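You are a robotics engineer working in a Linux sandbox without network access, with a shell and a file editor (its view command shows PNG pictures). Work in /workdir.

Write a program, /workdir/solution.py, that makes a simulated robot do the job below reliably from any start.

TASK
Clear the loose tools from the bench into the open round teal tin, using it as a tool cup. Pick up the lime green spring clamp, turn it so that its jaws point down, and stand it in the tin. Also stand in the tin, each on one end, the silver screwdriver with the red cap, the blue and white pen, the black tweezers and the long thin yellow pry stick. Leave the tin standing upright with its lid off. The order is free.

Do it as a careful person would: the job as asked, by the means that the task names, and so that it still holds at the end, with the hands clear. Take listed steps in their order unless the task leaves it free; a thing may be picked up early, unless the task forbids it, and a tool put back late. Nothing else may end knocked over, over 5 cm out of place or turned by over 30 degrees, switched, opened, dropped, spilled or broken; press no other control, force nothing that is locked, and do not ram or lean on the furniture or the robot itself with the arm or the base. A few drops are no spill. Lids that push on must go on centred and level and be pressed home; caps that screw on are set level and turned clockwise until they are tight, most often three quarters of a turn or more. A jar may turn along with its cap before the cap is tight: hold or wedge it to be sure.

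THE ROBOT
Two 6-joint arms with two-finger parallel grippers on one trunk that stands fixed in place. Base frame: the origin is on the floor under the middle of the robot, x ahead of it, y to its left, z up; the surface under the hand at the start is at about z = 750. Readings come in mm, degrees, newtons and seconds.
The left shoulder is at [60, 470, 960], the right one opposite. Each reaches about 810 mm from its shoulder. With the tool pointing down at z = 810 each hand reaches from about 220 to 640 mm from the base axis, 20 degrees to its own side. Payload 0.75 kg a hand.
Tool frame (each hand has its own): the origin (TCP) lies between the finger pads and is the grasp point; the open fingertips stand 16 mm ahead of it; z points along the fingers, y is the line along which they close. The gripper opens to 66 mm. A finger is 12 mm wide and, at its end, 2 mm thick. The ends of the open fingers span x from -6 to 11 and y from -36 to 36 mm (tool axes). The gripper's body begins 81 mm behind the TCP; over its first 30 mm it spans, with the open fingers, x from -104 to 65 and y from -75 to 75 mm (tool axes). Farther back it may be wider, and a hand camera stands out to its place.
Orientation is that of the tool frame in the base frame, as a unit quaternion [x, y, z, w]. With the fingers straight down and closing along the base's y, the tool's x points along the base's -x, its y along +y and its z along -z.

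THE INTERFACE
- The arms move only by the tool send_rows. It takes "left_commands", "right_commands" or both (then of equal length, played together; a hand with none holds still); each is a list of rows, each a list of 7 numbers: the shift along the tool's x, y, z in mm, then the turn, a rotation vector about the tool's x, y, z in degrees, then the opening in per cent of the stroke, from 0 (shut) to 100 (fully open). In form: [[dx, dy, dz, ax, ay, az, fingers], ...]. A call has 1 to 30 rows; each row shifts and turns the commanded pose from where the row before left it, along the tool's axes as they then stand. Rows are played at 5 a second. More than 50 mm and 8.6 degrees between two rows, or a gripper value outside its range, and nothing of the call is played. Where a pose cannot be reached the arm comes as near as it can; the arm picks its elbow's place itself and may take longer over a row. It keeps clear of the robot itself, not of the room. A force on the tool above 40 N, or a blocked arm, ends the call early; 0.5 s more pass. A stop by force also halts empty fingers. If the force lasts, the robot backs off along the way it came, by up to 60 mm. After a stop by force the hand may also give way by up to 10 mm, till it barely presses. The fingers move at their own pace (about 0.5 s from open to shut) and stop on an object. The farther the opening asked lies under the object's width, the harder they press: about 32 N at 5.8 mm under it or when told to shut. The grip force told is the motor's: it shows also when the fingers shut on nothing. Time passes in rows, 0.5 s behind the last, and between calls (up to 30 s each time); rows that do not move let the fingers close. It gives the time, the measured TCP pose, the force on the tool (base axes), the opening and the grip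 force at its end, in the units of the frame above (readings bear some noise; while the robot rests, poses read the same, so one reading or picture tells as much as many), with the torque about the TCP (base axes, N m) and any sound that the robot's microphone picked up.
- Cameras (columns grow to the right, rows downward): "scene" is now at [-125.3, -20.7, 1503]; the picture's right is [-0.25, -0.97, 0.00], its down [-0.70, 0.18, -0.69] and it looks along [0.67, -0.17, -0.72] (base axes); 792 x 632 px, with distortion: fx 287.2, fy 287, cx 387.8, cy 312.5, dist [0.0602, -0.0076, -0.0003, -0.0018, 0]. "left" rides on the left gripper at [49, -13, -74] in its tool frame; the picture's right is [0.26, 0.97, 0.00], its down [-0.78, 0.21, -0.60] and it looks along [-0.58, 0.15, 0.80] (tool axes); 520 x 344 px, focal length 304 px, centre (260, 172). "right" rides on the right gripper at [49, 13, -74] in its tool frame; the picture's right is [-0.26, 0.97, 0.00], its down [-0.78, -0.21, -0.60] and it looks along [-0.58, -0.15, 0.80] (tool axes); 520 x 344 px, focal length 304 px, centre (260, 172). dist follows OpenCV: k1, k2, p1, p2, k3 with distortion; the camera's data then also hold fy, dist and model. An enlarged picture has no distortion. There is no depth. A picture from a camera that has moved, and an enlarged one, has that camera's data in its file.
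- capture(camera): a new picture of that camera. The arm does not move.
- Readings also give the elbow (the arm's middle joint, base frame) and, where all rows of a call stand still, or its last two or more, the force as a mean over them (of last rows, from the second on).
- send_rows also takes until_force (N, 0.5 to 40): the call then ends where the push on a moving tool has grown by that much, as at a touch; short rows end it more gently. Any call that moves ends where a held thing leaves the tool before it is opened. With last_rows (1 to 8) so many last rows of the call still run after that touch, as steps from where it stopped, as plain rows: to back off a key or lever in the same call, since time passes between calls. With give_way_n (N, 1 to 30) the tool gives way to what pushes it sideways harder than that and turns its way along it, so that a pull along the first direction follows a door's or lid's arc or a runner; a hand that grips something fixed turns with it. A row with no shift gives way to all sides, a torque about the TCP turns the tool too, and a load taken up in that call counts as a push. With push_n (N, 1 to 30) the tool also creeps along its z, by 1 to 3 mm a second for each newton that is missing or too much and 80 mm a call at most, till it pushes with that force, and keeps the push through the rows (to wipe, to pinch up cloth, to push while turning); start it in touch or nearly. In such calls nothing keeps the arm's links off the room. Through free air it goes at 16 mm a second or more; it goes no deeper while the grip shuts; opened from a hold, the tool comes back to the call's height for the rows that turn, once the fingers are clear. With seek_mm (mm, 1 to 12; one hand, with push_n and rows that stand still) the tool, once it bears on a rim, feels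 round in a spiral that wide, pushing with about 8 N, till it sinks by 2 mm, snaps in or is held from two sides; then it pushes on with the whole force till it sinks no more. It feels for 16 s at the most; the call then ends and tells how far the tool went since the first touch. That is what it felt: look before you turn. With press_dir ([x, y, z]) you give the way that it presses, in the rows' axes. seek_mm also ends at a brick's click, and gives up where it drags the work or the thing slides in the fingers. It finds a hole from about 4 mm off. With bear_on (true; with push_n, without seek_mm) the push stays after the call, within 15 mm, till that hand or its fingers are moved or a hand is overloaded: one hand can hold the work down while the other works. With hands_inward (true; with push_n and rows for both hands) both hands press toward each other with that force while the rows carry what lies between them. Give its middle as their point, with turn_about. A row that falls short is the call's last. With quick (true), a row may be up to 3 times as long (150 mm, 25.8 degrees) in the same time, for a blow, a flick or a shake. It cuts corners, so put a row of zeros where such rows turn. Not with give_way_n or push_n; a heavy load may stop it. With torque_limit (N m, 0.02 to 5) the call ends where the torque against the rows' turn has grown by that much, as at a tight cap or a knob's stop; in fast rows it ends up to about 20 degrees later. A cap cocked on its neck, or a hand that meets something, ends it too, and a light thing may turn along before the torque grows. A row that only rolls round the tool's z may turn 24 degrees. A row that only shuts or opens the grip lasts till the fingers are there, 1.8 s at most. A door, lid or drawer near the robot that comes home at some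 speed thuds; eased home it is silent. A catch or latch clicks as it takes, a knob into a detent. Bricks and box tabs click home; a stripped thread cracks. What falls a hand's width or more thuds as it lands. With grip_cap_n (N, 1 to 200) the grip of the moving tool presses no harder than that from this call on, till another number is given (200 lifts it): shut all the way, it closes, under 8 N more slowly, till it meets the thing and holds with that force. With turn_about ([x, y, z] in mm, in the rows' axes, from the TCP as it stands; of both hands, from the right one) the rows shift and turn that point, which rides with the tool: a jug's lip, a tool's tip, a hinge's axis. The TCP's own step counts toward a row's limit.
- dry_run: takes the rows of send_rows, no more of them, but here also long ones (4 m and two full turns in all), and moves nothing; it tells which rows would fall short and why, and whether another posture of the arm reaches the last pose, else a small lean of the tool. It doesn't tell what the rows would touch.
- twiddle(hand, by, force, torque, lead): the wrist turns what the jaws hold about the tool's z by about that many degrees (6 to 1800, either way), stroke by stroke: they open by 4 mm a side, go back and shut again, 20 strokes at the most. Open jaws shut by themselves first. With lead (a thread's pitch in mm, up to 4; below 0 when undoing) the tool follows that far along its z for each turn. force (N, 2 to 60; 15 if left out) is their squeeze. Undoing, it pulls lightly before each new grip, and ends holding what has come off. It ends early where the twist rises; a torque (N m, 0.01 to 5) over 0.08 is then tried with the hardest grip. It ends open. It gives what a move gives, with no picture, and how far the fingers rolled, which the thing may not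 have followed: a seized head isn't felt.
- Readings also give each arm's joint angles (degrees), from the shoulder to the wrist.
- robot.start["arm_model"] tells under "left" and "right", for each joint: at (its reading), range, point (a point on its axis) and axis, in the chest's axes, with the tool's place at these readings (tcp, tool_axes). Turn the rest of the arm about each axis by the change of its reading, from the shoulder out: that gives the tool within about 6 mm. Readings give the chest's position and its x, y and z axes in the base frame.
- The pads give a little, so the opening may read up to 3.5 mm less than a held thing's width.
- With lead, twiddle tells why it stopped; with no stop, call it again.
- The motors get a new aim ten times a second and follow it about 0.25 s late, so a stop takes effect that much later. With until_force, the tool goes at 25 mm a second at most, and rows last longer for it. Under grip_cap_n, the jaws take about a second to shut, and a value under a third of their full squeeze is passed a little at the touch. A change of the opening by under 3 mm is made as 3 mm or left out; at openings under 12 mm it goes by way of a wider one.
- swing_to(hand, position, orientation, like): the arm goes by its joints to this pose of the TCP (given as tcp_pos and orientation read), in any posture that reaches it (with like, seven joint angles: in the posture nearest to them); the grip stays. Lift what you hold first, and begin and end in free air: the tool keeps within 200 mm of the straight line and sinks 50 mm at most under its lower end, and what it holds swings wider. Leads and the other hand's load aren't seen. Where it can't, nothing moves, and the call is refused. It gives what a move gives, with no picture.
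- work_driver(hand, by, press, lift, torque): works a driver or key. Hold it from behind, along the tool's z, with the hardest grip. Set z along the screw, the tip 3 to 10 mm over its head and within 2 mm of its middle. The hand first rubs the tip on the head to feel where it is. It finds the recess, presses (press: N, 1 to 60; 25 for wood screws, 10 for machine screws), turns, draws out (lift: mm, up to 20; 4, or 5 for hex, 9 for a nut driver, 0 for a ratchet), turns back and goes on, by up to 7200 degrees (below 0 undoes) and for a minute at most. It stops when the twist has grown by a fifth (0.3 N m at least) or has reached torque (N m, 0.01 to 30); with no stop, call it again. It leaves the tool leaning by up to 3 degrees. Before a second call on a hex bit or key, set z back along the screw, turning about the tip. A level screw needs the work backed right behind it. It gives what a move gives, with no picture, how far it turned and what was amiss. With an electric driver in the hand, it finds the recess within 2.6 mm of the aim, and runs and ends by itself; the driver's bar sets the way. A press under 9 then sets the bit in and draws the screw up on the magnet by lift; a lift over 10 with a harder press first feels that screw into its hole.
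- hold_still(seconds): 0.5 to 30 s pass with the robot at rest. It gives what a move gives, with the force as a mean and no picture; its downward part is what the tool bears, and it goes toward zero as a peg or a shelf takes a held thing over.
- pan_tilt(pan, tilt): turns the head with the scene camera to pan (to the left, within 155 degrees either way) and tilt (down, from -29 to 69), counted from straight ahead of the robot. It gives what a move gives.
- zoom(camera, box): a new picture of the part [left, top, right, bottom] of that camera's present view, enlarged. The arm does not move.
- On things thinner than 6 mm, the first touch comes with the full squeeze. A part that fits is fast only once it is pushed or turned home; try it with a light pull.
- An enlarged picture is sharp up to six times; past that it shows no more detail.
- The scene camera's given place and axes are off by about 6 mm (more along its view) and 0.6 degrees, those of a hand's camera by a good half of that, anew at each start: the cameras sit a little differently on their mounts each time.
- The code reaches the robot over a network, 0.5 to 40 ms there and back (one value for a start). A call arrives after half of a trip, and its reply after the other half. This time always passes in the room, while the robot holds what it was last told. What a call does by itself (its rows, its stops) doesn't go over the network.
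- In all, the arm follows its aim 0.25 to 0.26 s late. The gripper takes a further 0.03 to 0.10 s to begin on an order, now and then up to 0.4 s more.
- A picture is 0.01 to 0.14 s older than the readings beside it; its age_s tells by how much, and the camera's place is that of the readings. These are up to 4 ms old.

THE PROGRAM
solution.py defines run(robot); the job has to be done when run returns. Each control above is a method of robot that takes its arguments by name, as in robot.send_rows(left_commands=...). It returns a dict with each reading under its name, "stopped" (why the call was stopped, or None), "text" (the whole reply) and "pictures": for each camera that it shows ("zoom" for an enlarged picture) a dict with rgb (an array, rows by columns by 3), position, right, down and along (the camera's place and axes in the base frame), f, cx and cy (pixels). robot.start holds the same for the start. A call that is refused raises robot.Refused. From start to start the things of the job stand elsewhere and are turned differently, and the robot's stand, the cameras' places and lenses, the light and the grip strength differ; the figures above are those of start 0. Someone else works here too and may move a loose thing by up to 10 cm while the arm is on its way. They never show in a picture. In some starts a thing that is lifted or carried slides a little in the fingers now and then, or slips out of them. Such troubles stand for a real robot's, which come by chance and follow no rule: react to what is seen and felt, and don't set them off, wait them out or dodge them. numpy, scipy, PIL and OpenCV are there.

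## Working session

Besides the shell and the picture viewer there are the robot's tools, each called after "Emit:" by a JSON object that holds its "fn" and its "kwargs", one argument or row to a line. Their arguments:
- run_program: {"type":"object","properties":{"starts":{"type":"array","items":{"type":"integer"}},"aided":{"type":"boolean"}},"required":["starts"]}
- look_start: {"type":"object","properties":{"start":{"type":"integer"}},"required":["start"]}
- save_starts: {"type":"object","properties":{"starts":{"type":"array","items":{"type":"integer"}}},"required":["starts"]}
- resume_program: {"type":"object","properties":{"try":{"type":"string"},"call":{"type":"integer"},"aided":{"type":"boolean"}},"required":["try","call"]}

Start 0 reads:
time_s: 0.0
left_tcp_pos: [382.0, 171.0, 973.9]
left_orientation: [0.001, 1.0, 0.004, -0.004]
left_force: [0.5, -0.3, 0.5]
left_moment: [0.0, 0.02, 0.0]
left_grip_width: 66.0
left_finger_force: 0.1
left_joint angles: [42.9, 17.4, 0.0, 83.1, 0.0, 80.1, 42.8]
left_elbow: [166.9, 369.9, 1228.0]
right_tcp_pos: [335.9, -111.7, 1038.6]
right_orientation: [-0.001, 1.0, -0.005, -0.003]
right_force: [0.4, 0.5, 0.4]
right_moment: [-0.02, 0.02, -0.02]
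right_grip_width: 66.0
right_finger_force: 0.0
right_joint angles: [52.4, 19.3, 0.0, 67.9, 0.0, 93.5, 52.2]
right_elbow: [155.0, -347.2, 1224.1]
chest position: [0.0, 0.0, 959.9]
chest axes: [[1.0, 0.0, 0.0], [0.0, 1.0, 0.0], [0.0, 0.0, 1.0]]
head pan, tilt: [-14.2, 46.3]
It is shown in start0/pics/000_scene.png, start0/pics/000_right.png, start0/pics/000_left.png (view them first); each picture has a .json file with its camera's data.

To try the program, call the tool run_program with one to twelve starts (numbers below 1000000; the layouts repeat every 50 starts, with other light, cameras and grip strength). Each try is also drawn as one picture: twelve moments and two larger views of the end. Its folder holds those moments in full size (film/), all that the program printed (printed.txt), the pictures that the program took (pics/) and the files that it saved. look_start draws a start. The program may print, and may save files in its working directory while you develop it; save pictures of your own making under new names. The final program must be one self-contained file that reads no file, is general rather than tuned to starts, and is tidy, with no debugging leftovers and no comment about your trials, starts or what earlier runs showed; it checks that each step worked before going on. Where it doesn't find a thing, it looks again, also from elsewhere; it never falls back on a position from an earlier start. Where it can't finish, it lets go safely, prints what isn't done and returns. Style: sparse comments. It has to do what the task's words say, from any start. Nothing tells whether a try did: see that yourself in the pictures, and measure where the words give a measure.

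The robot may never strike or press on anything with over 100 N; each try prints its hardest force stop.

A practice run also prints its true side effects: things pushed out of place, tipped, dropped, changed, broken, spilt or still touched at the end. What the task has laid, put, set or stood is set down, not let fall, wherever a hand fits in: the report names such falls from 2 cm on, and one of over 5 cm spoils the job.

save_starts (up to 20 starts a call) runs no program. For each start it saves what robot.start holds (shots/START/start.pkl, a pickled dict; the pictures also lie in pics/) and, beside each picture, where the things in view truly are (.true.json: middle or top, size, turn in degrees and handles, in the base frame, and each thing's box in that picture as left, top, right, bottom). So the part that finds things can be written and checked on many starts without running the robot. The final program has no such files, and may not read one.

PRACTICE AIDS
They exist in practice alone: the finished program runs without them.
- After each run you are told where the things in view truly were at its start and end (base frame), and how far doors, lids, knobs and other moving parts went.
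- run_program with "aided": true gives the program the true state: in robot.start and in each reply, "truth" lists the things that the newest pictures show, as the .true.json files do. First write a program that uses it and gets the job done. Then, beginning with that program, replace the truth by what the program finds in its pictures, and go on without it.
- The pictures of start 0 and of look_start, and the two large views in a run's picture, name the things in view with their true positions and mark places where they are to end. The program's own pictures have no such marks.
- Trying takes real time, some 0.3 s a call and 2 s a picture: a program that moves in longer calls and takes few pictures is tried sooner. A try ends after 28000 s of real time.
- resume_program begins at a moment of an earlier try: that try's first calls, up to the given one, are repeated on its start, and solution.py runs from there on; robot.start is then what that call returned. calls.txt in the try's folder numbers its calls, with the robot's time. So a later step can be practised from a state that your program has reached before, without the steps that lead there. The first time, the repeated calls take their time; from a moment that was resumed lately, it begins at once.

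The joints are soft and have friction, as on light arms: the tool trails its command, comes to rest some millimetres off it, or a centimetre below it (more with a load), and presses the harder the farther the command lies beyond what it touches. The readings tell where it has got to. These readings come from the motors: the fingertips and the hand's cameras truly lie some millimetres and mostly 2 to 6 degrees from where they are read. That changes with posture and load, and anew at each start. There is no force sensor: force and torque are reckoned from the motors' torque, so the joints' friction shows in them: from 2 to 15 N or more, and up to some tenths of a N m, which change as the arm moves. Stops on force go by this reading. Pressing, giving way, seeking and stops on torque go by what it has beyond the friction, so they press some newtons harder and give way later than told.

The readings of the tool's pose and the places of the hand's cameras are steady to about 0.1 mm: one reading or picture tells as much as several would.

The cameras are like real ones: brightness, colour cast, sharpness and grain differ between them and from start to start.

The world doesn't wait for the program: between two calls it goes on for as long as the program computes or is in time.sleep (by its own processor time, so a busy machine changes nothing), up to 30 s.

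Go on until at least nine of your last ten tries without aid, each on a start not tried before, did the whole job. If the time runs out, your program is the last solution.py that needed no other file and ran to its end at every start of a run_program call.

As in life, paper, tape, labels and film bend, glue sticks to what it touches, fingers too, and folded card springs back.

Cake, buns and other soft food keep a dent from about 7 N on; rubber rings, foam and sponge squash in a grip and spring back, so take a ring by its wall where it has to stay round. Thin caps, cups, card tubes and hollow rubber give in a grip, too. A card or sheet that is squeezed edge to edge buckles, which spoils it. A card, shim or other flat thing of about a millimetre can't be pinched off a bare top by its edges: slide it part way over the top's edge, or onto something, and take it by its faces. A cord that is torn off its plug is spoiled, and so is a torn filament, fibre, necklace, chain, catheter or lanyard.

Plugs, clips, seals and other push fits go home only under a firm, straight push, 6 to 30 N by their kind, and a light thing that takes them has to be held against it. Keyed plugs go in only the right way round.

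```bash
cd /workdir; ls -laR . | head -50; cat start0/pics/*.json; nproc; free -g; python3 -c "import cv2, scipy, numpy; print(cv2.__version__, scipy.__version__, numpy.__version__)"; pip list 2>/dev/null
```

```text
.:
total 16
drwxr-xr-x  4 agent agent 4096 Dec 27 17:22 .
drwxr-xr-x 22 root  root  4096 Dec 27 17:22 ..
drwxr-xr-x  2 agent agent 4096 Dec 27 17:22 pics
drwxr-xr-x  3 agent agent 4096 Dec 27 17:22 start0

./pics:
total 8
drwxr-xr-x 2 agent agent 4096 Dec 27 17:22 .
drwxr-xr-x 4 agent agent 4096 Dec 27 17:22 ..

./start0:
total 12
drwxr-xr-x 3 agent agent 4096 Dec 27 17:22 .
drwxr-xr-x 4 agent agent 4096 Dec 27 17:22 ..
drwxr-xr-x 2 agent agent 4096 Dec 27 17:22 pics

./start0/pics:
total 1252
drwxr-xr-x 2 agent agent   4096 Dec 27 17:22 .
drwxr-xr-x 3 agent agent   4096 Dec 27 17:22 ..
-rw-r--r-- 1 agent agent    196 Jan  1  1970 000_left.json
-rw-r--r-- 1 agent agent 274815 Jan  1  1970 000_left.png
-rw-r--r-- 1 agent agent    196 Jan  1  1970 000_right.json
-rw-r--r-- 1 agent agent 225065 Jan  1  1970 000_right.png
-rw-r--r-- 1 agent agent    278 Jan  1  1970 000_scene.json
-rw-r--r-- 1 agent agent 755478 Jan  1  1970 000_scene.png
{"position": [334.0, 157.5, 1048.4], "right": [-0.2561, 0.9666, 0.0098], "down": [0.7803, 0.2008, 0.5924], "along": [0.5706, 0.1593, -0.8056], "f": 304.2, "cx": 260.0, "cy": 172.0, "age_s": 0.049}{"position": [288.4, -97.9, 1112.7], "right": [0.2532, 0.9673, -0.0112], "down": [0.7804, -0.1974, 0.5932], "along": [0.5716, -0.159, -0.805], "f": 304.2, "cx": 260.0, "cy": 172.0, "age_s": 0.048}{"position": [-125.3, -20.7, 1503.0], "right": [-0.2452, -0.9695, 0.0], "down": [-0.7005, 0.1772, -0.6913], "along": [0.6702, -0.1695, -0.7226], "f": 287.2, "cx": 387.8, "cy": 312.5, "fy": 287.0, "dist": [0.0602, -0.0076, -0.0003, -0.0018, 0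], "model": "radial", "age_s": 0.047}2
               total        used        free      shared  buff/cache   available
Mem:               3           0           3           0           0           3
Swap:              0           0           0
4.12.0 1.16.1 2.3.5
```

View /workdir/start0/pics/000_scene.png

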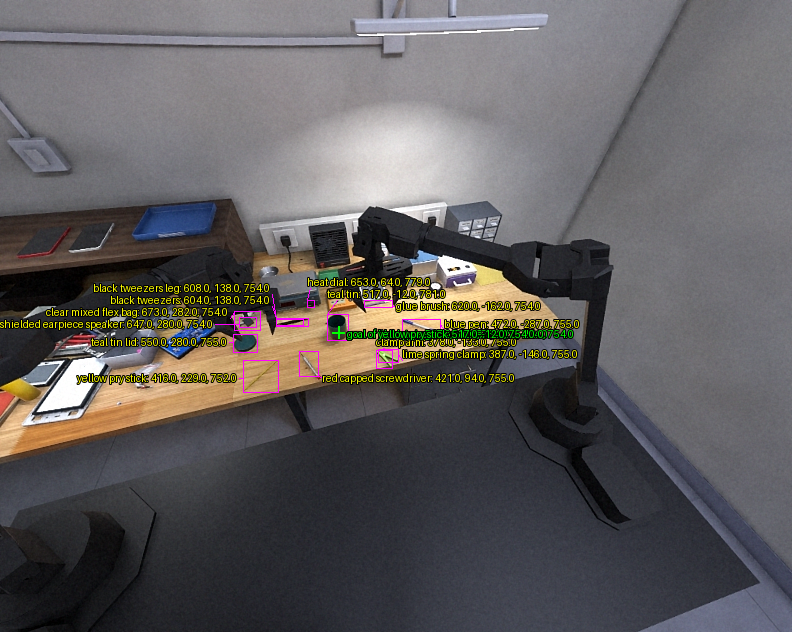

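View /workdir/start0/pics/000_right.png

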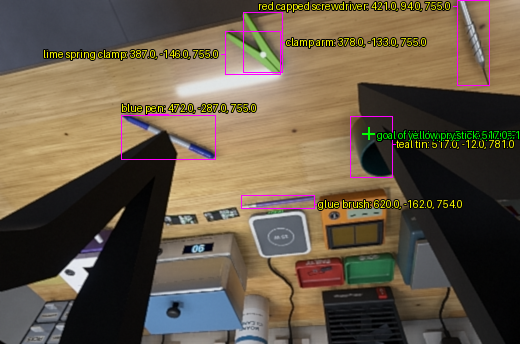

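View /workdir/start0/pics/000_left.png

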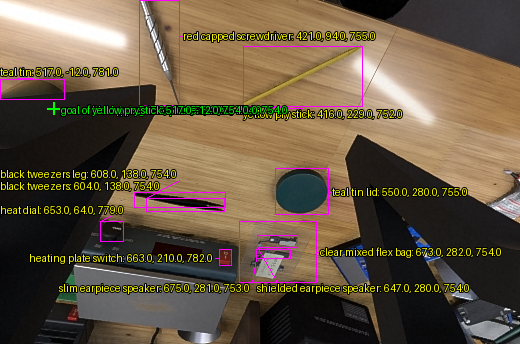

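Emit:
{"fn": "save_starts", "kwargs": {
  "starts": [0,1,2,3,4,5,6,7,8,9,10,11,12,13,14,15,16,17,18,19]
}}

```text
shots/0: start.pkl, pics/000_scene.true.json, pics/000_right.true.json, pics/000_left.true.json
shots/1: start.pkl, pics/000_scene.true.json, pics/000_right.true.json, pics/000_left.true.json
shots/2: start.pkl, pics/000_scene.true.json, pics/000_right.true.json, pics/000_left.true.json
shots/3: start.pkl, pics/000_scene.true.json, pics/000_right.true.json, pics/000_left.true.json
shots/4: start.pkl, pics/000_scene.true.json, pics/000_right.true.json, pics/000_left.true.json
shots/5: start.pkl, pics/000_scene.true.json, pics/000_right.true.json, pics/000_left.true.json
shots/6: start.pkl, pics/000_scene.true.json, pics/000_right.true.json, pics/000_left.true.json
shots/7: start.pkl, pics/000_scene.true.json, pics/000_right.true.json, pics/000_left.true.json
shots/8: start.pkl, pics/000_scene.true.json, pics/000_right.true.json, pics/000_left.true.json
shots/9: start.pkl, pics/000_scene.true.json, pics/000_right.true.json, pics/000_left.true.json
shots/10: start.pkl, pics/000_scene.true.json, pics/000_right.true.json, pics/000_left.true.json
shots/11: start.pkl, pics/000_scene.true.json, pics/000_right.true.json, pics/000_left.true.json
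shots/12: start.pkl, pics/000_scene.true.json, pics/000_right.true.json, pics/000_left.true.json
shots/13: start.pkl, pics/000_scene.true.json, pics/000_right.true.json, pics/000_left.true.json
shots/14: start.pkl, pics/000_scene.true.json, pics/000_right.true.json, pics/000_left.true.json
shots/15: start.pkl, pics/000_scene.true.json, pics/000_right.true.json, pics/000_left.true.json
shots/16: start.pkl, pics/000_scene.true.json, pics/000_right.true.json, pics/000_left.true.json
shots/17: start.pkl, pics/000_scene.true.json, pics/000_right.true.json, pics/000_left.true.json
shots/18: start.pkl, pics/000_scene.true.json, pics/000_right.true.json, pics/000_left.true.json
shots/19: start.pkl, pics/000_scene.true.json, pics/000_right.true.json, pics/000_left.true.json
```

Emit:
{"fn": "look_start", "kwargs": {
  "start": 1
}}

```text
time_s: 0.0
left_tcp_pos: [394.2, 275.8, 1059.1]
left_orientation: [0.001, 1.0, 0.002, -0.005]
left_force: [-0.5, 0.0, -0.6]
left_moment: [-0.01, -0.05, -0.01]
left_grip_width: 65.9
left_finger_force: 0.1
left_joint angles: [30.1, 5.6, 0.0, 83.2, 0.2, 91.8, 30.0]
left_elbow: [137.0, 425.9, 1252.8]
right_tcp_pos: [350.7, -49.6, 1008.8]
right_orientation: [0.0, 1.0, -0.005, -0.004]
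right_force: [-0.2, -1.1, 0.3]
right_moment: [0.05, 0.01, 0.01]
right_grip_width: 65.9
right_finger_force: 0.1
right_joint angles: [55.3, 33.5, 0.0, 50.5, 0.0, 96.7, 55.3]
right_elbow: [182.1, -293.1, 1177.1]
chest position: [-0.1, -0.1, 960.0]
chest axes: [[1.0, -0.0002, 0.0], [0.0002, 1.0, 0.0], [0.0, 0.0, 1.0]]
head pan, tilt: [15.2, 48.1]
pictures: runs/002_start1/pics/000_scene.png, runs/002_start1/pics/000_right.png, runs/002_start1/pics/000_left.png
```

```bash
cd /workdir; ls -R shots/0 runs; cat shots/0/pics/000_scene.true.json; echo; cat shots/0/pics/000_left.true.json; python3 -c "
import pickle
s=pickle.load(open('shots/0/start.pkl','rb'))
for k,v in s.items():
    if k=='pictures':
        for c,p in v.items(): print(c,{a:(b.shape if hasattr(b,'shape') and b.ndim>1 else b) for a,b in p.items()})
    else: print(k,repr(v))
"
```

```text
runs:
002_start1

runs/002_start1:
pics

runs/002_start1/pics:
000_left.json
000_left.png
000_right.json
000_right.png
000_scene.json
000_scene.png

shots/0:
pics
start.pkl

shots/0/pics:
000_left.json
000_left.png
000_left.true.json
000_right.json
000_right.png
000_right.true.json
000_scene.json
000_scene.png
000_scene.true.json
{"time_s": 0.0, "things": [{"name": "lime spring clamp", "centre": [387.0, -146.0, 755.0], "size": [76.0, 17.0, 10.0], "yaw": -147.0, "tilt": 0, "foot_top_z": [750.0, 760.0], "box": [378, 349, 398, 362]}, {"name": "teal tin", "top": [517.0, -12.0, 754.0], "size": [40.0, 40.0], "yaw": -152.0}, {"name": "red capped screwdriver", "centre": [421.0, 94.0, 755.0], "size": [120.0, 9.0, 9.0], "yaw": -155.0, "tilt": 1, "foot_top_z": [750.0, 760.0], "box": [299, 351, 318, 376]}, {"name": "blue pen", "centre": [472.0, -287.0, 755.0], "size": [136.0, 10.0, 10.0], "yaw": -130.0, "tilt": 1, "foot_top_z": [749.0,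 761.0], "box": [402, 319, 440, 333]}, {"name": "black tweezers", "centre": [604.0, 138.0, 754.0], "size": [112.0, 6.0, 8.0], "yaw": 91.0, "tilt": 1, "foot_top_z": [749.0, 759.0], "box": [276, 318, 308, 326]}, {"name": "yellow pry stick", "centre": [416.0, 229.0, 752.0], "size": [124.0, 5.0, 5.0], "yaw": -47.0, "tilt": 0, "foot_top_z": [750.0, 755.0], "box": [243, 360, 278, 392]}, {"name": "clamp arm", "centre": [378.0, -133.0, 755.0], "moves": "turns", "axis": [0.0, 0.0, 1.0], "pivot": [387.0, -136.0, 750.0], "now": -0.0, "shut_open": [0.0, 28.0], "box": [376, 350, 392, 368]}, {"name": "teal tin lid", "centre": [550.0, 280.0, 755.0], "size": [65.0, 64.0, 11.0], "yaw": -90.0, "tilt": 0, "foot_top_z": [750.0, 761.0], "box": [233, 334, 257, 352]}, {"name": "teal tin", "centre": [517.0, -12.0, 781.0], "size": [60.0, 60.0, 62.0], "yaw": -152.0, "tilt": 0, "foot_top_z": [750.0, 812.0], "box": [327, 314, 348, 340]}, {"name": "black tweezers leg", "centre": [608.0, 138.0, 754.0], "moves": "turns", "axis": [0.0, 0.02, 1.0], "pivot": [607.0, 96.0, 755.0], "now": -0.0, "shut_open": [0.0, 4.0], "box": [276, 319, 303, 325]}, {"name": "heating plate switch", "centre": [663.0, 210.0, 782.0], "moves": "turns", "axis": [0.0, 1.0, 0.0], "pivot": [665.0, 210.0, 782.0], "now": -9.0, "shut_open": [-9.0, 9.0]}, {"name": "heat dial", "centre": [653.0, 64.0, 779.0], "handles": [[650.0, 64.0, 779.0]], "moves": "turns", "axis": [1.0, 0.0, 0.0], "pivot": [665.0, 64.0, 779.0], "now": 0.0, "shut_open": [0.0, 180.0], "box": [307, 300, 314, 307]}, {"name": "shielded earpiece speaker", "centre": [647.0, 280.0, 754.0], "size": [53.0, 30.0, 4.0], "yaw": -88.0, "tilt": 0, "foot_top_z": [752.0, 756.0], "box": [239, 317, 256, 327]}, {"name": "clear mixed flex bag", "centre": [673.0, 282.0, 754.0], "corners":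 [[732.0, 242.0, 755.0], [731.0, 325.0, 755.0], [607.0, 324.0, 758.0], [608.0, 239.0, 757.0]], "top_z": 759.0, "box": [234, 311, 260, 330]}, {"name": "slim earpiece speaker", "centre": [675.0, 281.0, 753.0], "size": [50.0, 17.0, 4.0], "yaw": -91.0, "tilt": 3, "foot_top_z": [751.0, 756.0]}, {"name": "glue brush", "centre": [620.0, -162.0, 754.0], "size": [120.0, 8.0, 8.0], "yaw": -90.0, "tilt": 0, "foot_top_z": [750.0, 758.0], "box": [364, 300, 392, 307]}]}
{"time_s": 0.0, "things": [{"name": "lime spring clamp", "centre": [387.0, -146.0, 755.0], "size": [76.0, 17.0, 10.0], "yaw": -147.0, "tilt": 0, "foot_top_z": [750.0, 760.0]}, {"name": "teal tin", "top": [517.0, -12.0, 754.0], "size": [40.0, 40.0], "yaw": -152.0}, {"name": "red capped screwdriver", "centre": [421.0, 94.0, 755.0], "size": [120.0, 9.0, 9.0], "yaw": -155.0, "tilt": 1, "foot_top_z": [750.0, 760.0], "box": [139, 0, 179, 105]}, {"name": "blue pen", "centre": [472.0, -287.0, 755.0], "size": [136.0, 10.0, 10.0], "yaw": -130.0, "tilt": 1, "foot_top_z": [749.0, 761.0]}, {"name": "black tweezers", "centre": [604.0, 138.0, 754.0], "size": [112.0, 6.0, 8.0], "yaw": 91.0, "tilt": 1, "foot_top_z": [749.0, 759.0], "box": [134, 192, 225, 207]}, {"name": "yellow pry stick", "centre": [416.0, 229.0, 752.0], "size": [124.0, 5.0, 5.0], "yaw": -47.0, "tilt": 0, "foot_top_z": [750.0, 755.0], "box": [243, 46, 362, 106]}, {"name": "clamp arm", "centre": [378.0, -133.0, 755.0], "moves": "turns", "axis": [0.0, 0.0, 1.0], "pivot": [387.0, -136.0, 750.0], "now": -0.0, "shut_open": [0.0, 28.0]}, {"name": "teal tin lid", "centre": [550.0, 280.0, 755.0], "size": [65.0, 64.0, 11.0], "yaw": -90.0, "tilt": 0, "foot_top_z": [750.0, 761.0], "box": [275, 168, 328, 214]}, {"name": "teal tin", "centre": [517.0, -12.0, 781.0], "size": [60.0,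 60.0, 62.0], "yaw": -152.0, "tilt": 0, "foot_top_z": [750.0, 812.0], "box": [0, 79, 64, 99]}, {"name": "black tweezers leg", "centre": [608.0, 138.0, 754.0], "moves": "turns", "axis": [0.0, 0.02, 1.0], "pivot": [607.0, 96.0, 755.0], "now": -0.0, "shut_open": [0.0, 4.0], "box": [146, 198, 224, 211]}, {"name": "heating plate switch", "centre": [663.0, 210.0, 782.0], "moves": "turns", "axis": [0.0, 1.0, 0.0], "pivot": [665.0, 210.0, 782.0], "now": -9.0, "shut_open": [-9.0, 9.0], "box": [219, 249, 231, 265]}, {"name": "heat dial", "centre": [653.0, 64.0, 779.0], "handles": [[650.0, 64.0, 779.0]], "moves": "turns", "axis": [1.0, 0.0, 0.0], "pivot": [665.0, 64.0, 779.0], "now": 0.0, "shut_open": [0.0, 180.0], "box": [100, 221, 123, 241]}, {"name": "shielded earpiece speaker", "centre": [647.0, 280.0, 754.0], "size": [53.0, 30.0, 4.0], "yaw": -88.0, "tilt": 0, "foot_top_z": [752.0, 756.0], "box": [257, 235, 297, 247]}, {"name": "clear mixed flex bag", "centre": [673.0, 282.0, 754.0], "corners": [[732.0, 242.0, 755.0], [731.0, 325.0, 755.0], [607.0, 324.0, 758.0], [608.0, 239.0, 757.0]], "top_z": 759.0, "box": [239, 221, 316, 282]}, {"name": "slim earpiece speaker", "centre": [675.0, 281.0, 753.0], "size": [50.0, 17.0, 4.0], "yaw": -91.0, "tilt": 3, "foot_top_z": [751.0, 756.0], "box": [256, 249, 290, 258]}, {"name": "glue brush", "centre": [620.0, -162.0, 754.0], "size": [120.0, 8.0, 8.0], "yaw": -90.0, "tilt": 0, "foot_top_z": [750.0, 758.0]}]}stopped None
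text 'time_s: 0.0\nleft_tcp_pos: [382.0, 171.0, 973.9]\nleft_orientation: [0.001, 1.0, 0.004, -0.004]\nleft_force: [0.5, -0.3, 0.5]\nleft_moment: [0.0, 0.02, 0.0]\nleft_grip_width: 66.0\nleft_finger_force: 0.1\nleft_joint angles: [42.9, 17.4, 0.0, 83.1, 0.0, 80.1, 42.8]\nleft_elbow: [166.9, 369.9, 1228.0]\nright_tcp_pos: [335.9, -111.7, 1038.6]\nright_orientation: [-0.001, 1.0, -0.005, -0.003]\nright_force: [0.4, 0.5, 0.4]\nright_moment: [-0.02, 0.02, -0.02]\nright_grip_width: 66.0\nright_finger_force: 0.0\nright_joint angles: [52.4, 19.3, 0.0, 67.9, 0.0, 93.5, 52.2]\nright_elbow: [155.0, -347.2, 1224.1]\nchest position: [0.0, 0.0, 959.9]\nchest axes: [[1.0, 0.0, 0.0], [0.0, 1.0, 0.0], [0.0, 0.0, 1.0]]\nhead pan, tilt: [-14.2, 46.3]'
time_s 0.0
left_tcp_pos [382.0, 171.0, 973.9]
left_orientation [0.001, 1.0, 0.004, -0.004]
left_force [0.5, -0.3, 0.5]
left_moment [0.0, 0.02, 0.0]
left_grip_width 66.0
left_finger_force 0.1
left_joint angles [42.9, 17.4, 0.0, 83.1, 0.0, 80.1, 42.8]
left_elbow [166.9, 369.9, 1228.0]
right_tcp_pos [335.9, -111.7, 1038.6]
right_orientation [-0.001, 1.0, -0.005, -0.003]
right_force [0.4, 0.5, 0.4]
right_moment [-0.02, 0.02, -0.02]
right_grip_width 66.0
right_finger_force 0.0
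right_joint angles [52.4, 19.3, 0.0, 67.9, 0.0, 93.5, 52.2]
right_elbow [155.0, -347.2, 1224.1]
chest position [0.0, 0.0, 959.9]
chest axes [[1.0, 0.0, 0.0], [0.0, 1.0, 0.0], [0.0, 0.0, 1.0]]
head pan, tilt [-14.2, 46.3]
scene {'position': array([-125.3,  -20.7, 1503. ]), 'right': array([-0.2452, -0.9695,  0.    ]), 'down': array([-0.7005,  0.1772, -0.6913]), 'along': array([ 0.6702, -0.1695, -0.7226]), 'f': 287.2, 'cx': 387.8, 'cy': 312.5, 'fy': 287.0, 'dist': array([ 0.0602, -0.0076, -0.0003, -0.0018,  0.    ]), 'model': 'radial', 'age_s': 0.047, 'rgb': (632, 792, 3)}
right {'position': array([ 288.4,  -97.9, 1112.7]), 'right': array([ 0.2532,  0.9673, -0.0112]), 'down': array([ 0.7804, -0.1974,  0.5932]), 'along': array([ 0.5716, -0.159 , -0.805 ]), 'f': 304.2, 'cx': 260.0, 'cy': 172.0, 'age_s': 0.048, 'rgb': (344, 520, 3)}
left {'position': array([ 334. ,  157.5, 1048.4]), 'right': array([-0.2561,  0.9666,  0.0098]), 'down': array([0.7803, 0.2008, 0.5924]), 'along': array([ 0.5706,  0.1593, -0.8056]), 'f': 304.2, 'cx': 260.0, 'cy': 172.0, 'age_s': 0.049, 'rgb': (344, 520, 3)}
arm_model {'left': {'at': [42.9, 17.39, 0.0, 83.12, -0.03, 80.15, 42.79], 'range': [[-175.0, 175.0], [-104.0, 70.0], [0.0, 0.0], [2.0, 178.0], [-175.0, 175.0], [-105.0, 126.0], [-175.0, 175.0]], 'point': [[60.0, 470.0, -48.1], [60.0, 470.0, 0.0], [60.0, 470.0, 0.0], [167.3, 370.3, 268.5], [311.4, 236.4, 232.0], [383.4, 169.5, 213.8], [382.6, 170.4, 109.0]], 'axis': [[0.0, 0.0, -1.0], [0.6807, 0.7326, 0.0], [0.0, 0.0, 0.0], [0.6807, 0.7326, 0.0], [-0.7203, 0.6693, 0.1824], [0.6808, 0.7325, 0.0005], [0.0081, -0.0082, 0.9999]], 'slides': [False, False, False, False, False, False, False], 'tcp': [381.9, 171.1, 14.0], 'tool_axes': [[-1.0, 0.0011, 0.0073], [0.0011, 1.0, 0.0082], [-0.0073, 0.0082, -0.9999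]]}, 'right': {'at': [52.4, 19.27, 0.0, 67.9, -0.01, 93.53, 52.24], 'range': [[-175.0, 175.0], [-104.0, 70.0], [0.0, 0.0], [2.0, 178.0], [-175.0, 175.0], [-105.0, 126.0], [-175.0, 175.0]], 'point': [[60.0, -470.0, -48.0], [60.0, -470.0, 0.0], [60.0, -470.0, 0.0], [154.7, -347.0, 263.5], [276.6, -188.7, 273.4], [337.5, -109.6, 278.3], [336.7, -110.6, 173.6]], 'axis': [[0.0, 0.0, 1.0], [-0.7923, 0.6101, 0.0], [0.0, 0.0, 0.0], [-0.7923, 0.6101, 0.0], [0.6094, 0.7914, 0.0493], [-0.7923, 0.6101, -0.0002], [-0.0073, -0.0098, -0.9999]], 'slides': [False, False, False, False, False, False, False], 'tcp': [336.1, -111.6, 78.6], 'tool_axes': [[-1.0, -0.002, 0.0065], [-0.0021, 1.0, -0.0098], [-0.0065, -0.0098, -0.9999]]}}
```

View /workdir/runs/002_start1/pics/000_scene.png

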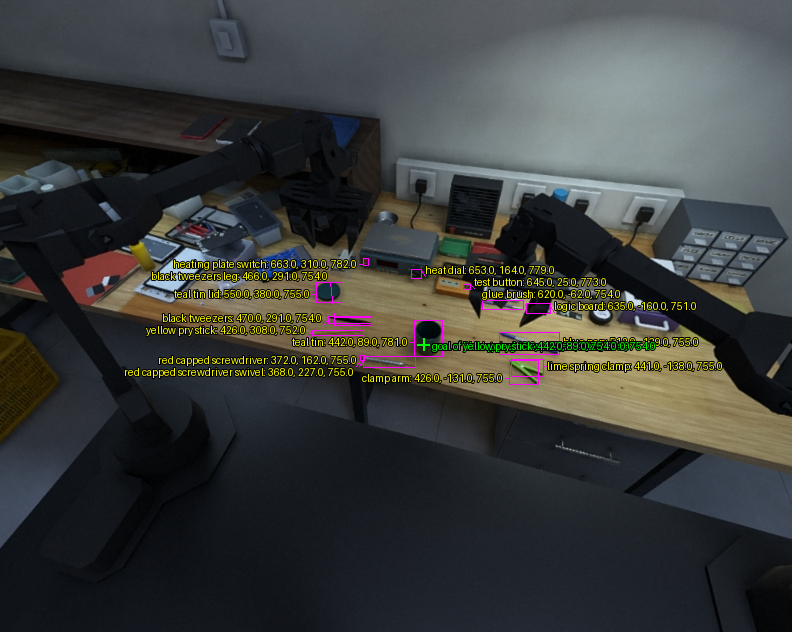

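```bash
cd /workdir; cat > /workdir/lay.py <<'E'
import json,pickle,sys,os
for s in sorted(int(x) for x in os.listdir('shots')):
    t={}
    for c in ['scene','left','right']:
        for th in json.load(open(f'shots/{s}/pics/000_{c}.true.json'))['things']:
            if 'centre' in th: t[th['name']]=th
    st=pickle.load(open(f'shots/{s}/start.pkl','rb'))
    out=f"{s:2d} "
    for n in ['teal tin','lime spring clamp','red capped screwdriver','blue pen','black tweezers','yellow pry stick','teal tin lid','glue brush']:
        if n in t:
            c=t[n]['centre']; out+=f"{n.split()[-1][:5]}({c[0]:.0f},{c[1]:.0f},{c[2]:.0f}|{t[n]['yaw']:.0f}) "
        else: out+=n+'?? '
    print(out)
    p=st['pictures']['scene']
    print('      ',[t[n]['size'] for n in ['teal tin','lime spring clamp','red capped screwdriver','blue pen','black tweezers','yellow pry stick'] if n in t],p['f'],p['position'],st['pictures']['left']['f'],st['pictures']['right']['f'])
E
python3 lay.py
```

```text
 0 tin(517,-12,781|-152) clamp(387,-146,755|-147) screw(421,94,755|-155) pen(472,-287,755|-130) tweez(604,138,754|91) stick(416,229,752|-47) lid(550,280,755|-90) brush(620,-162,754|-90) 
       [[60.0, 60.0, 62.0], [76.0, 17.0, 10.0], [120.0, 9.0, 9.0], [136.0, 10.0, 10.0], [112.0, 6.0, 8.0], [124.0, 5.0, 5.0]] 287.2 [-125.3  -20.7 1503. ] 304.2 304.2
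 1 tin(442,89,781|-42) clamp(441,-138,755|-114) screw(372,162,755|94) pen(512,-139,755|79) tweez(470,291,754|-86) stick(426,308,752|110) lid(550,380,755|-90) brush(620,-62,754|-90) 
       [[60.0, 60.0, 62.0], [76.0, 17.0, 10.0], [120.0, 9.0, 9.0], [136.0, 10.0, 10.0], [112.0, 6.0, 8.0], [124.0, 5.0, 5.0]] 397.4 [-127.2   21.7 1500.3] 304.2 304.2
 2 tin(533,45,781|-128) clamp(543,-166,755|56) screw(416,32,755|-27) pen(391,-76,755|63) tweez(406,161,754|55) stick(551,170,752|-84) lid(550,280,755|-90) glue brush?? 
       [[60.0, 60.0, 62.0], [76.0, 17.0, 10.0], [120.0, 9.0, 9.0], [136.0, 10.0, 10.0], [112.0, 6.0, 8.0], [124.0, 5.0, 5.0]] 337.4 [-122.2  -22.  1508.9] 304.2 304.2
 3 tin(587,116,781|78) clamp(497,-146,755|-34) screw(400,186,755|144) pen(505,-41,755|-165) tweez(550,230,754|142) stick(427,342,752|146) lid(550,330,755|-90) glue brush?? 
       [[60.0, 60.0, 62.0], [76.0, 17.0, 10.0], [120.0, 9.0, 9.0], [136.0, 10.0, 10.0], [112.0, 6.0, 8.0], [124.0, 5.0, 5.0]] 294.8 [-127.8   -6.7 1495.8] 304.2 304.2
 4 tin(555,61,781|-148) clamp(523,-205,755|-126) screw(405,115,755|-9) pen(425,-247,755|43) tweez(591,216,754|159) stick(391,343,752|45) lid(550,330,755|-90) glue brush?? 
       [[60.0, 60.0, 62.0], [76.0, 17.0, 10.0], [120.0, 9.0, 9.0], [136.0, 10.0, 10.0], [112.0, 6.0, 8.0], [124.0, 5.0, 5.0]] 328.6 [-1.233e+02 -3.000e-01  1.502e+03] 304.2 304.2
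 5 tin(514,92,781|-104) clamp(509,-42,755|69) screw(378,159,755|-64) pen(437,-247,755|-125) tweez(581,251,754|11) stick(489,293,752|99) lid(550,330,755|-90) glue brush?? 
       [[60.0, 60.0, 62.0], [76.0, 17.0, 10.0], [120.0, 9.0, 9.0], [136.0, 10.0, 10.0], [112.0, 6.0, 8.0], [124.0, 5.0, 5.0]] 372.3 [-138.9   -4.7 1483.2] 304.2 304.2
 6 tin(415,33,781|105) clamp(465,-92,755|150) screw(332,69,755|107) pen(454,-213,755|-81) tweez(519,162,754|-34) stick(390,270,752|-144) lid(500,330,755|-90) glue brush?? 
       [[60.0, 60.0, 62.0], [76.0, 17.0, 10.0], [120.0, 9.0, 9.0], [136.0, 10.0, 10.0], [112.0, 6.0, 8.0], [124.0, 5.0, 5.0]] 316.8 [-138.2   16.8 1485.7] 304.2 304.2
 7 tin(575,180,781|-75) clamp(525,-204,755|-127) screw(419,81,755|141) pen(482,-84,755|-57) tweez(368,215,754|-113) stick(444,320,752|102) lid(550,330,755|-90) glue brush?? 
       [[60.0, 60.0, 62.0], [76.0, 17.0, 10.0], [120.0, 9.0, 9.0], [136.0, 10.0, 10.0], [112.0, 6.0, 8.0], [124.0, 5.0, 5.0]] 320.5 [-1.2670e+02  6.0000e-01  1.4971e+03] 304.2 304.2
 8 tin(606,44,781|-72) clamp(601,-154,755|42) screw(437,130,755|-96) pen(578,-67,755|150) tweez(611,179,754|-170) stick(446,300,752|-67) lid(600,330,755|-90) glue brush?? 
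       [[60.0, 60.0, 62.0], [76.0, 17.0, 10.0], [120.0, 9.0, 9.0], [136.0, 10.0, 10.0], [112.0, 6.0, 8.0], [124.0, 5.0, 5.0]] 298.1 [-114.7    3.2 1519.3] 304.2 304.2
 9 tin(608,66,781|86) clamp(549,-87,755|-151) screw(478,95,755|28) pen(571,-178,755|-168) tweez(642,279,754|-179) stick(525,341,752|84) lid(600,330,755|-90) brush(670,-112,754|-90) 
       [[60.0, 60.0, 62.0], [76.0, 17.0, 10.0], [120.0, 9.0, 9.0], [136.0, 10.0, 10.0], [112.0, 6.0, 8.0], [124.0, 5.0, 5.0]] 312.6 [-128.8   -5.4 1494.3] 304.2 304.2
10 tin(460,63,781|91) clamp(501,-20,755|178) screw(447,140,755|-23) pen(465,-143,755|3) tweez(458,325,754|46) stick(371,130,752|-81) lid(550,330,755|-90) brush(620,-112,754|-90) 
       [[60.0, 60.0, 62.0], [76.0, 17.0, 10.0], [120.0, 9.0, 9.0], [136.0, 10.0, 10.0], [112.0, 6.0, 8.0], [124.0, 5.0, 5.0]] 307.3 [-127.     3.3 1496.7] 304.2 304.2
11 tin(532,126,781|-163) clamp(468,-80,755|-109) screw(392,159,755|-51) pen(396,-62,755|-117) tweez(525,305,754|-163) stick(446,404,752|106) lid(550,380,755|-90) brush(620,-62,754|-90) 
       [[60.0, 60.0, 62.0], [76.0, 17.0, 10.0], [120.0, 9.0, 9.0], [136.0, 10.0, 10.0], [112.0, 6.0, 8.0], [124.0, 5.0, 5.0]] 342.4 [-122.8   20.8 1507.2] 304.2 304.2
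12 teal tin?? clamp(493,-3,755|-1) screw(348,189,755|-48) pen(387,-172,755|7) tweez(472,193,754|0) stick(374,310,752|15) lid(500,330,755|-90) brush(570,-112,754|-90) 
       [[76.0, 17.0, 10.0], [120.0, 9.0, 9.0], [136.0, 10.0, 10.0], [112.0, 6.0, 8.0], [124.0, 5.0, 5.0]] 324.0 [-127.9   -4.4 1495.5] 304.2 304.2
13 tin(413,84,781|123) clamp(509,-126,755|-11) screw(330,20,755|84) pen(402,-76,755|165) tweez(464,169,754|-163) stick(343,339,752|-16) lid(500,330,755|-90) glue brush?? 
       [[60.0, 60.0, 62.0], [76.0, 17.0, 10.0], [120.0, 9.0, 9.0], [136.0, 10.0, 10.0], [112.0, 6.0, 8.0], [124.0, 5.0, 5.0]] 395.1 [-129.6   29.3 1500.6] 304.2 304.2
14 tin(546,93,781|113) clamp(605,-40,755|-69) screw(476,158,755|90) pen(497,-196,755|-21) tweez(519,265,754|11) stick(489,358,752|-11) lid(600,330,755|-90) glue brush?? 
       [[60.0, 60.0, 62.0], [76.0, 17.0, 10.0], [120.0, 9.0, 9.0], [136.0, 10.0, 10.0], [112.0, 6.0, 8.0], [124.0, 5.0, 5.0]] 328.1 [-1.3670e+02 -7.0000e-01  1.4852e+03] 304.2 304.2
15 tin(529,52,781|136) clamp(599,-165,755|-85) screw(428,35,755|118) pen(431,-106,755|-81) tweez(600,171,754|-50) stick(439,365,752|91) lid(600,330,755|-90) glue brush?? 
       [[60.0, 60.0, 62.0], [76.0, 17.0, 10.0], [120.0, 9.0, 9.0], [136.0, 10.0, 10.0], [112.0, 6.0, 8.0], [124.0, 5.0, 5.0]] 290.5 [-1.3510e+02  9.0000e-01  1.4868e+03] 304.2 304.2
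16 tin(588,29,781|-12) clamp(507,5,755|-84) screw(455,145,754|177) pen(472,-224,755|54) tweez(619,202,754|-4) stick(493,330,752|47) lid(600,330,755|-90) glue brush?? 
       [[60.0, 60.0, 62.0], [76.0, 17.0, 10.0], [120.0, 9.0, 9.0], [136.0, 10.0, 10.0], [112.0, 6.0, 8.0], [124.0, 5.0, 5.0]] 291.2 [-1.2690e+02 -1.2000e+00  1.4968e+03] 304.2 304.2
17 tin(429,47,781|-102) clamp(447,-181,755|0) screw(357,27,755|89) pen(426,-115,755|-157) tweez(506,186,754|148) stick(418,118,752|178) lid(500,330,755|-90) glue brush?? 
       [[60.0, 60.0, 62.0], [76.0, 17.0, 10.0], [120.0, 9.0, 9.0], [136.0, 10.0, 10.0], [112.0, 6.0, 8.0], [124.0, 5.0, 5.0]] 358.5 [-119.4   13.8 1510.9] 304.2 304.2
18 tin(484,115,781|27) clamp(381,-71,755|-54) screw(366,53,755|-4) pen(367,-146,755|-9) tweez(426,222,754|-155) stick(406,405,752|82) lid(500,380,755|-90) glue brush?? 
       [[60.0, 60.0, 62.0], [76.0, 17.0, 10.0], [120.0, 9.0, 9.0], [136.0, 10.0, 10.0], [112.0, 6.0, 8.0], [124.0, 5.0, 5.0]] 308.3 [-151.2   27.6 1477.9] 304.2 304.2
19 tin(457,22,781|-84) clamp(564,-190,755|18) screw(378,-18,755|-77) pen(373,-190,755|-107) tweez(496,223,754|85) stick(364,209,752|-77) lid(550,280,755|-90) brush(620,-162,754|-90) 
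       [[60.0, 60.0, 62.0], [76.0, 17.0, 10.0], [120.0, 9.0, 9.0], [136.0, 10.0, 10.0], [112.0, 6.0, 8.0], [124.0, 5.0, 5.0]] 390.7 [-122.6   -2.9 1503.2] 304.2 304.2
```

```bash
cd /workdir; mkdir -p v; python3 -c "
from PIL import Image
W=Image.new('RGB',(520*3,344*4))
for i,s in enumerate(range(6)):
    for j,c in enumerate(['left','right']):
        k=i*2+j
        W.paste(Image.open(f'shots/{s}/pics/000_{c}.png'),((k%3)*520,(k//3)*344))
W.save('v/a.png')
"
```

```text
(no output)
```

View /workdir/v/a.png

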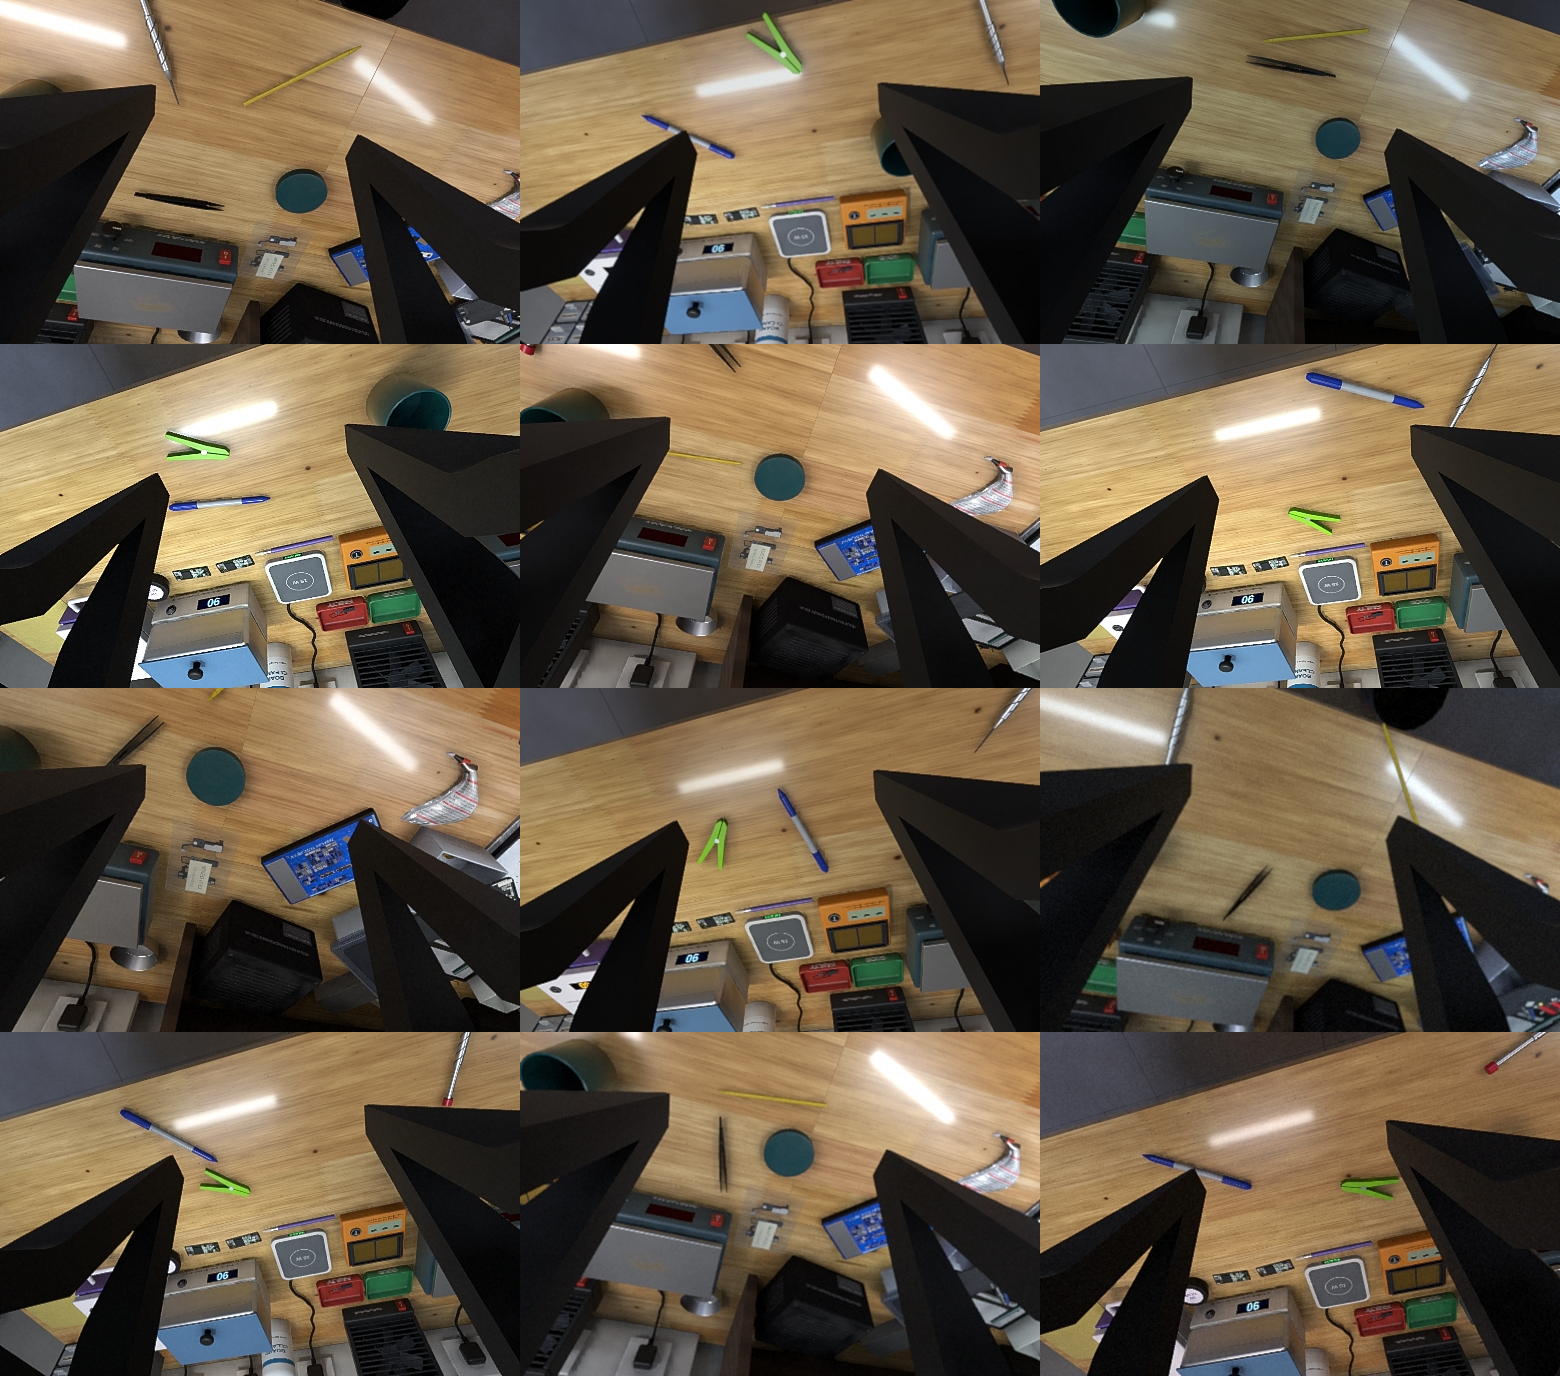

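```bash
cd /workdir; cat > solution.py <<'E'
import numpy as np
from scipy.spatial.transform import Rotation as Rot
def pose(r,h): return np.array(r[h+'_tcp_pos']),Rot.from_quat(r[h+'_orientation'])
def proj(p,P):
    d=np.array(P)-p['position']
    return p['cx']+p['f']*d@p['right']/(d@p['along']), p['cy']+p['f']*d@p['down']/(d@p['along'])
def run(robot):
    st=robot.start
    print([a for a in dir(robot) if not a.startswith('_')])
    sc=st['pictures']['scene']
    cmd={h:pose(st,h) for h in ('left','right')}
    def go(h,p,R,g=100,**k):
        p0,R0=cmd[h]
        rv=(R0.inv()*R).as_rotvec()
        n=int(max(np.linalg.norm(p-p0)/30,np.degrees(np.linalg.norm(rv))/7,1))+1
        rows=[]
        for i in range(n):
            Ri=R0*Rot.from_rotvec(rv*i/n)
            rows.append(list(Ri.inv().apply((p-p0)/n))+list(np.degrees(rv/n))+[g])
        r=robot.send_rows(**{h+'_commands':rows},**k)
        cmd[h]=(p,R)
        q,Q=pose(r,h)
        print(h,'t',r['time_s'],'err',np.round(q-p,1),np.round(np.degrees((Q*R.inv()).as_rotvec()),1),r['stopped'],list(r.get('pictures',{})),r[h+'_force'])
        return r
    def zoom(P,half):
        u,v=proj(sc,P)
        r=robot.zoom(camera='scene',box=[int(u-half),int(v-half*0.8),int(u+half),int(v+half*0.8)])
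        z=r['pictures']['zoom']; print({k:(v.shape if k=='rgb' else v) for k,v in z.items()}); print(r['text'])
        return r
    zoom([450,50,750],130)
    zoom([517,-12,780],40)
    zoom([387,-146,755],30)
    D=Rot.from_quat([0,1,0,0])
    r=go('right',np.array([330,-300,1000.]),D)
    print(r['text'])
    r=go('left',np.array([380,150,950.]),Rot.from_euler('z',-90,degrees=True)*D)
    zoom([380,150,1020],70)
    r=go('left',np.array([380,100,950.]),Rot.from_euler('z',-90,degrees=True)*Rot.from_euler('y',-60,degrees=True)*D)
    zoom([380,180,1000],70)
    r=go('left',np.array([380,100,950.]),Rot.from_euler('z',-90,degrees=True)*Rot.from_euler('y',-60,degrees=True)*D,g=10)
    r=robot.hold_still(seconds=2); print(r['text'])
    r=go('left',np.array([380,100,950.]),Rot.from_euler('z',-90,degrees=True)*Rot.from_euler('y',-60,degrees=True)*D,g=10)
    r=robot.capture(camera='left'); print(r['text'])
    r=robot.dry_run(left_commands=[[0,0,400,0,0,0,10]]); print(r)
    r=robot.zoom(camera='left',box=[160,100,360,240]); print(r['text'])
E
```

```text
(no output)
```

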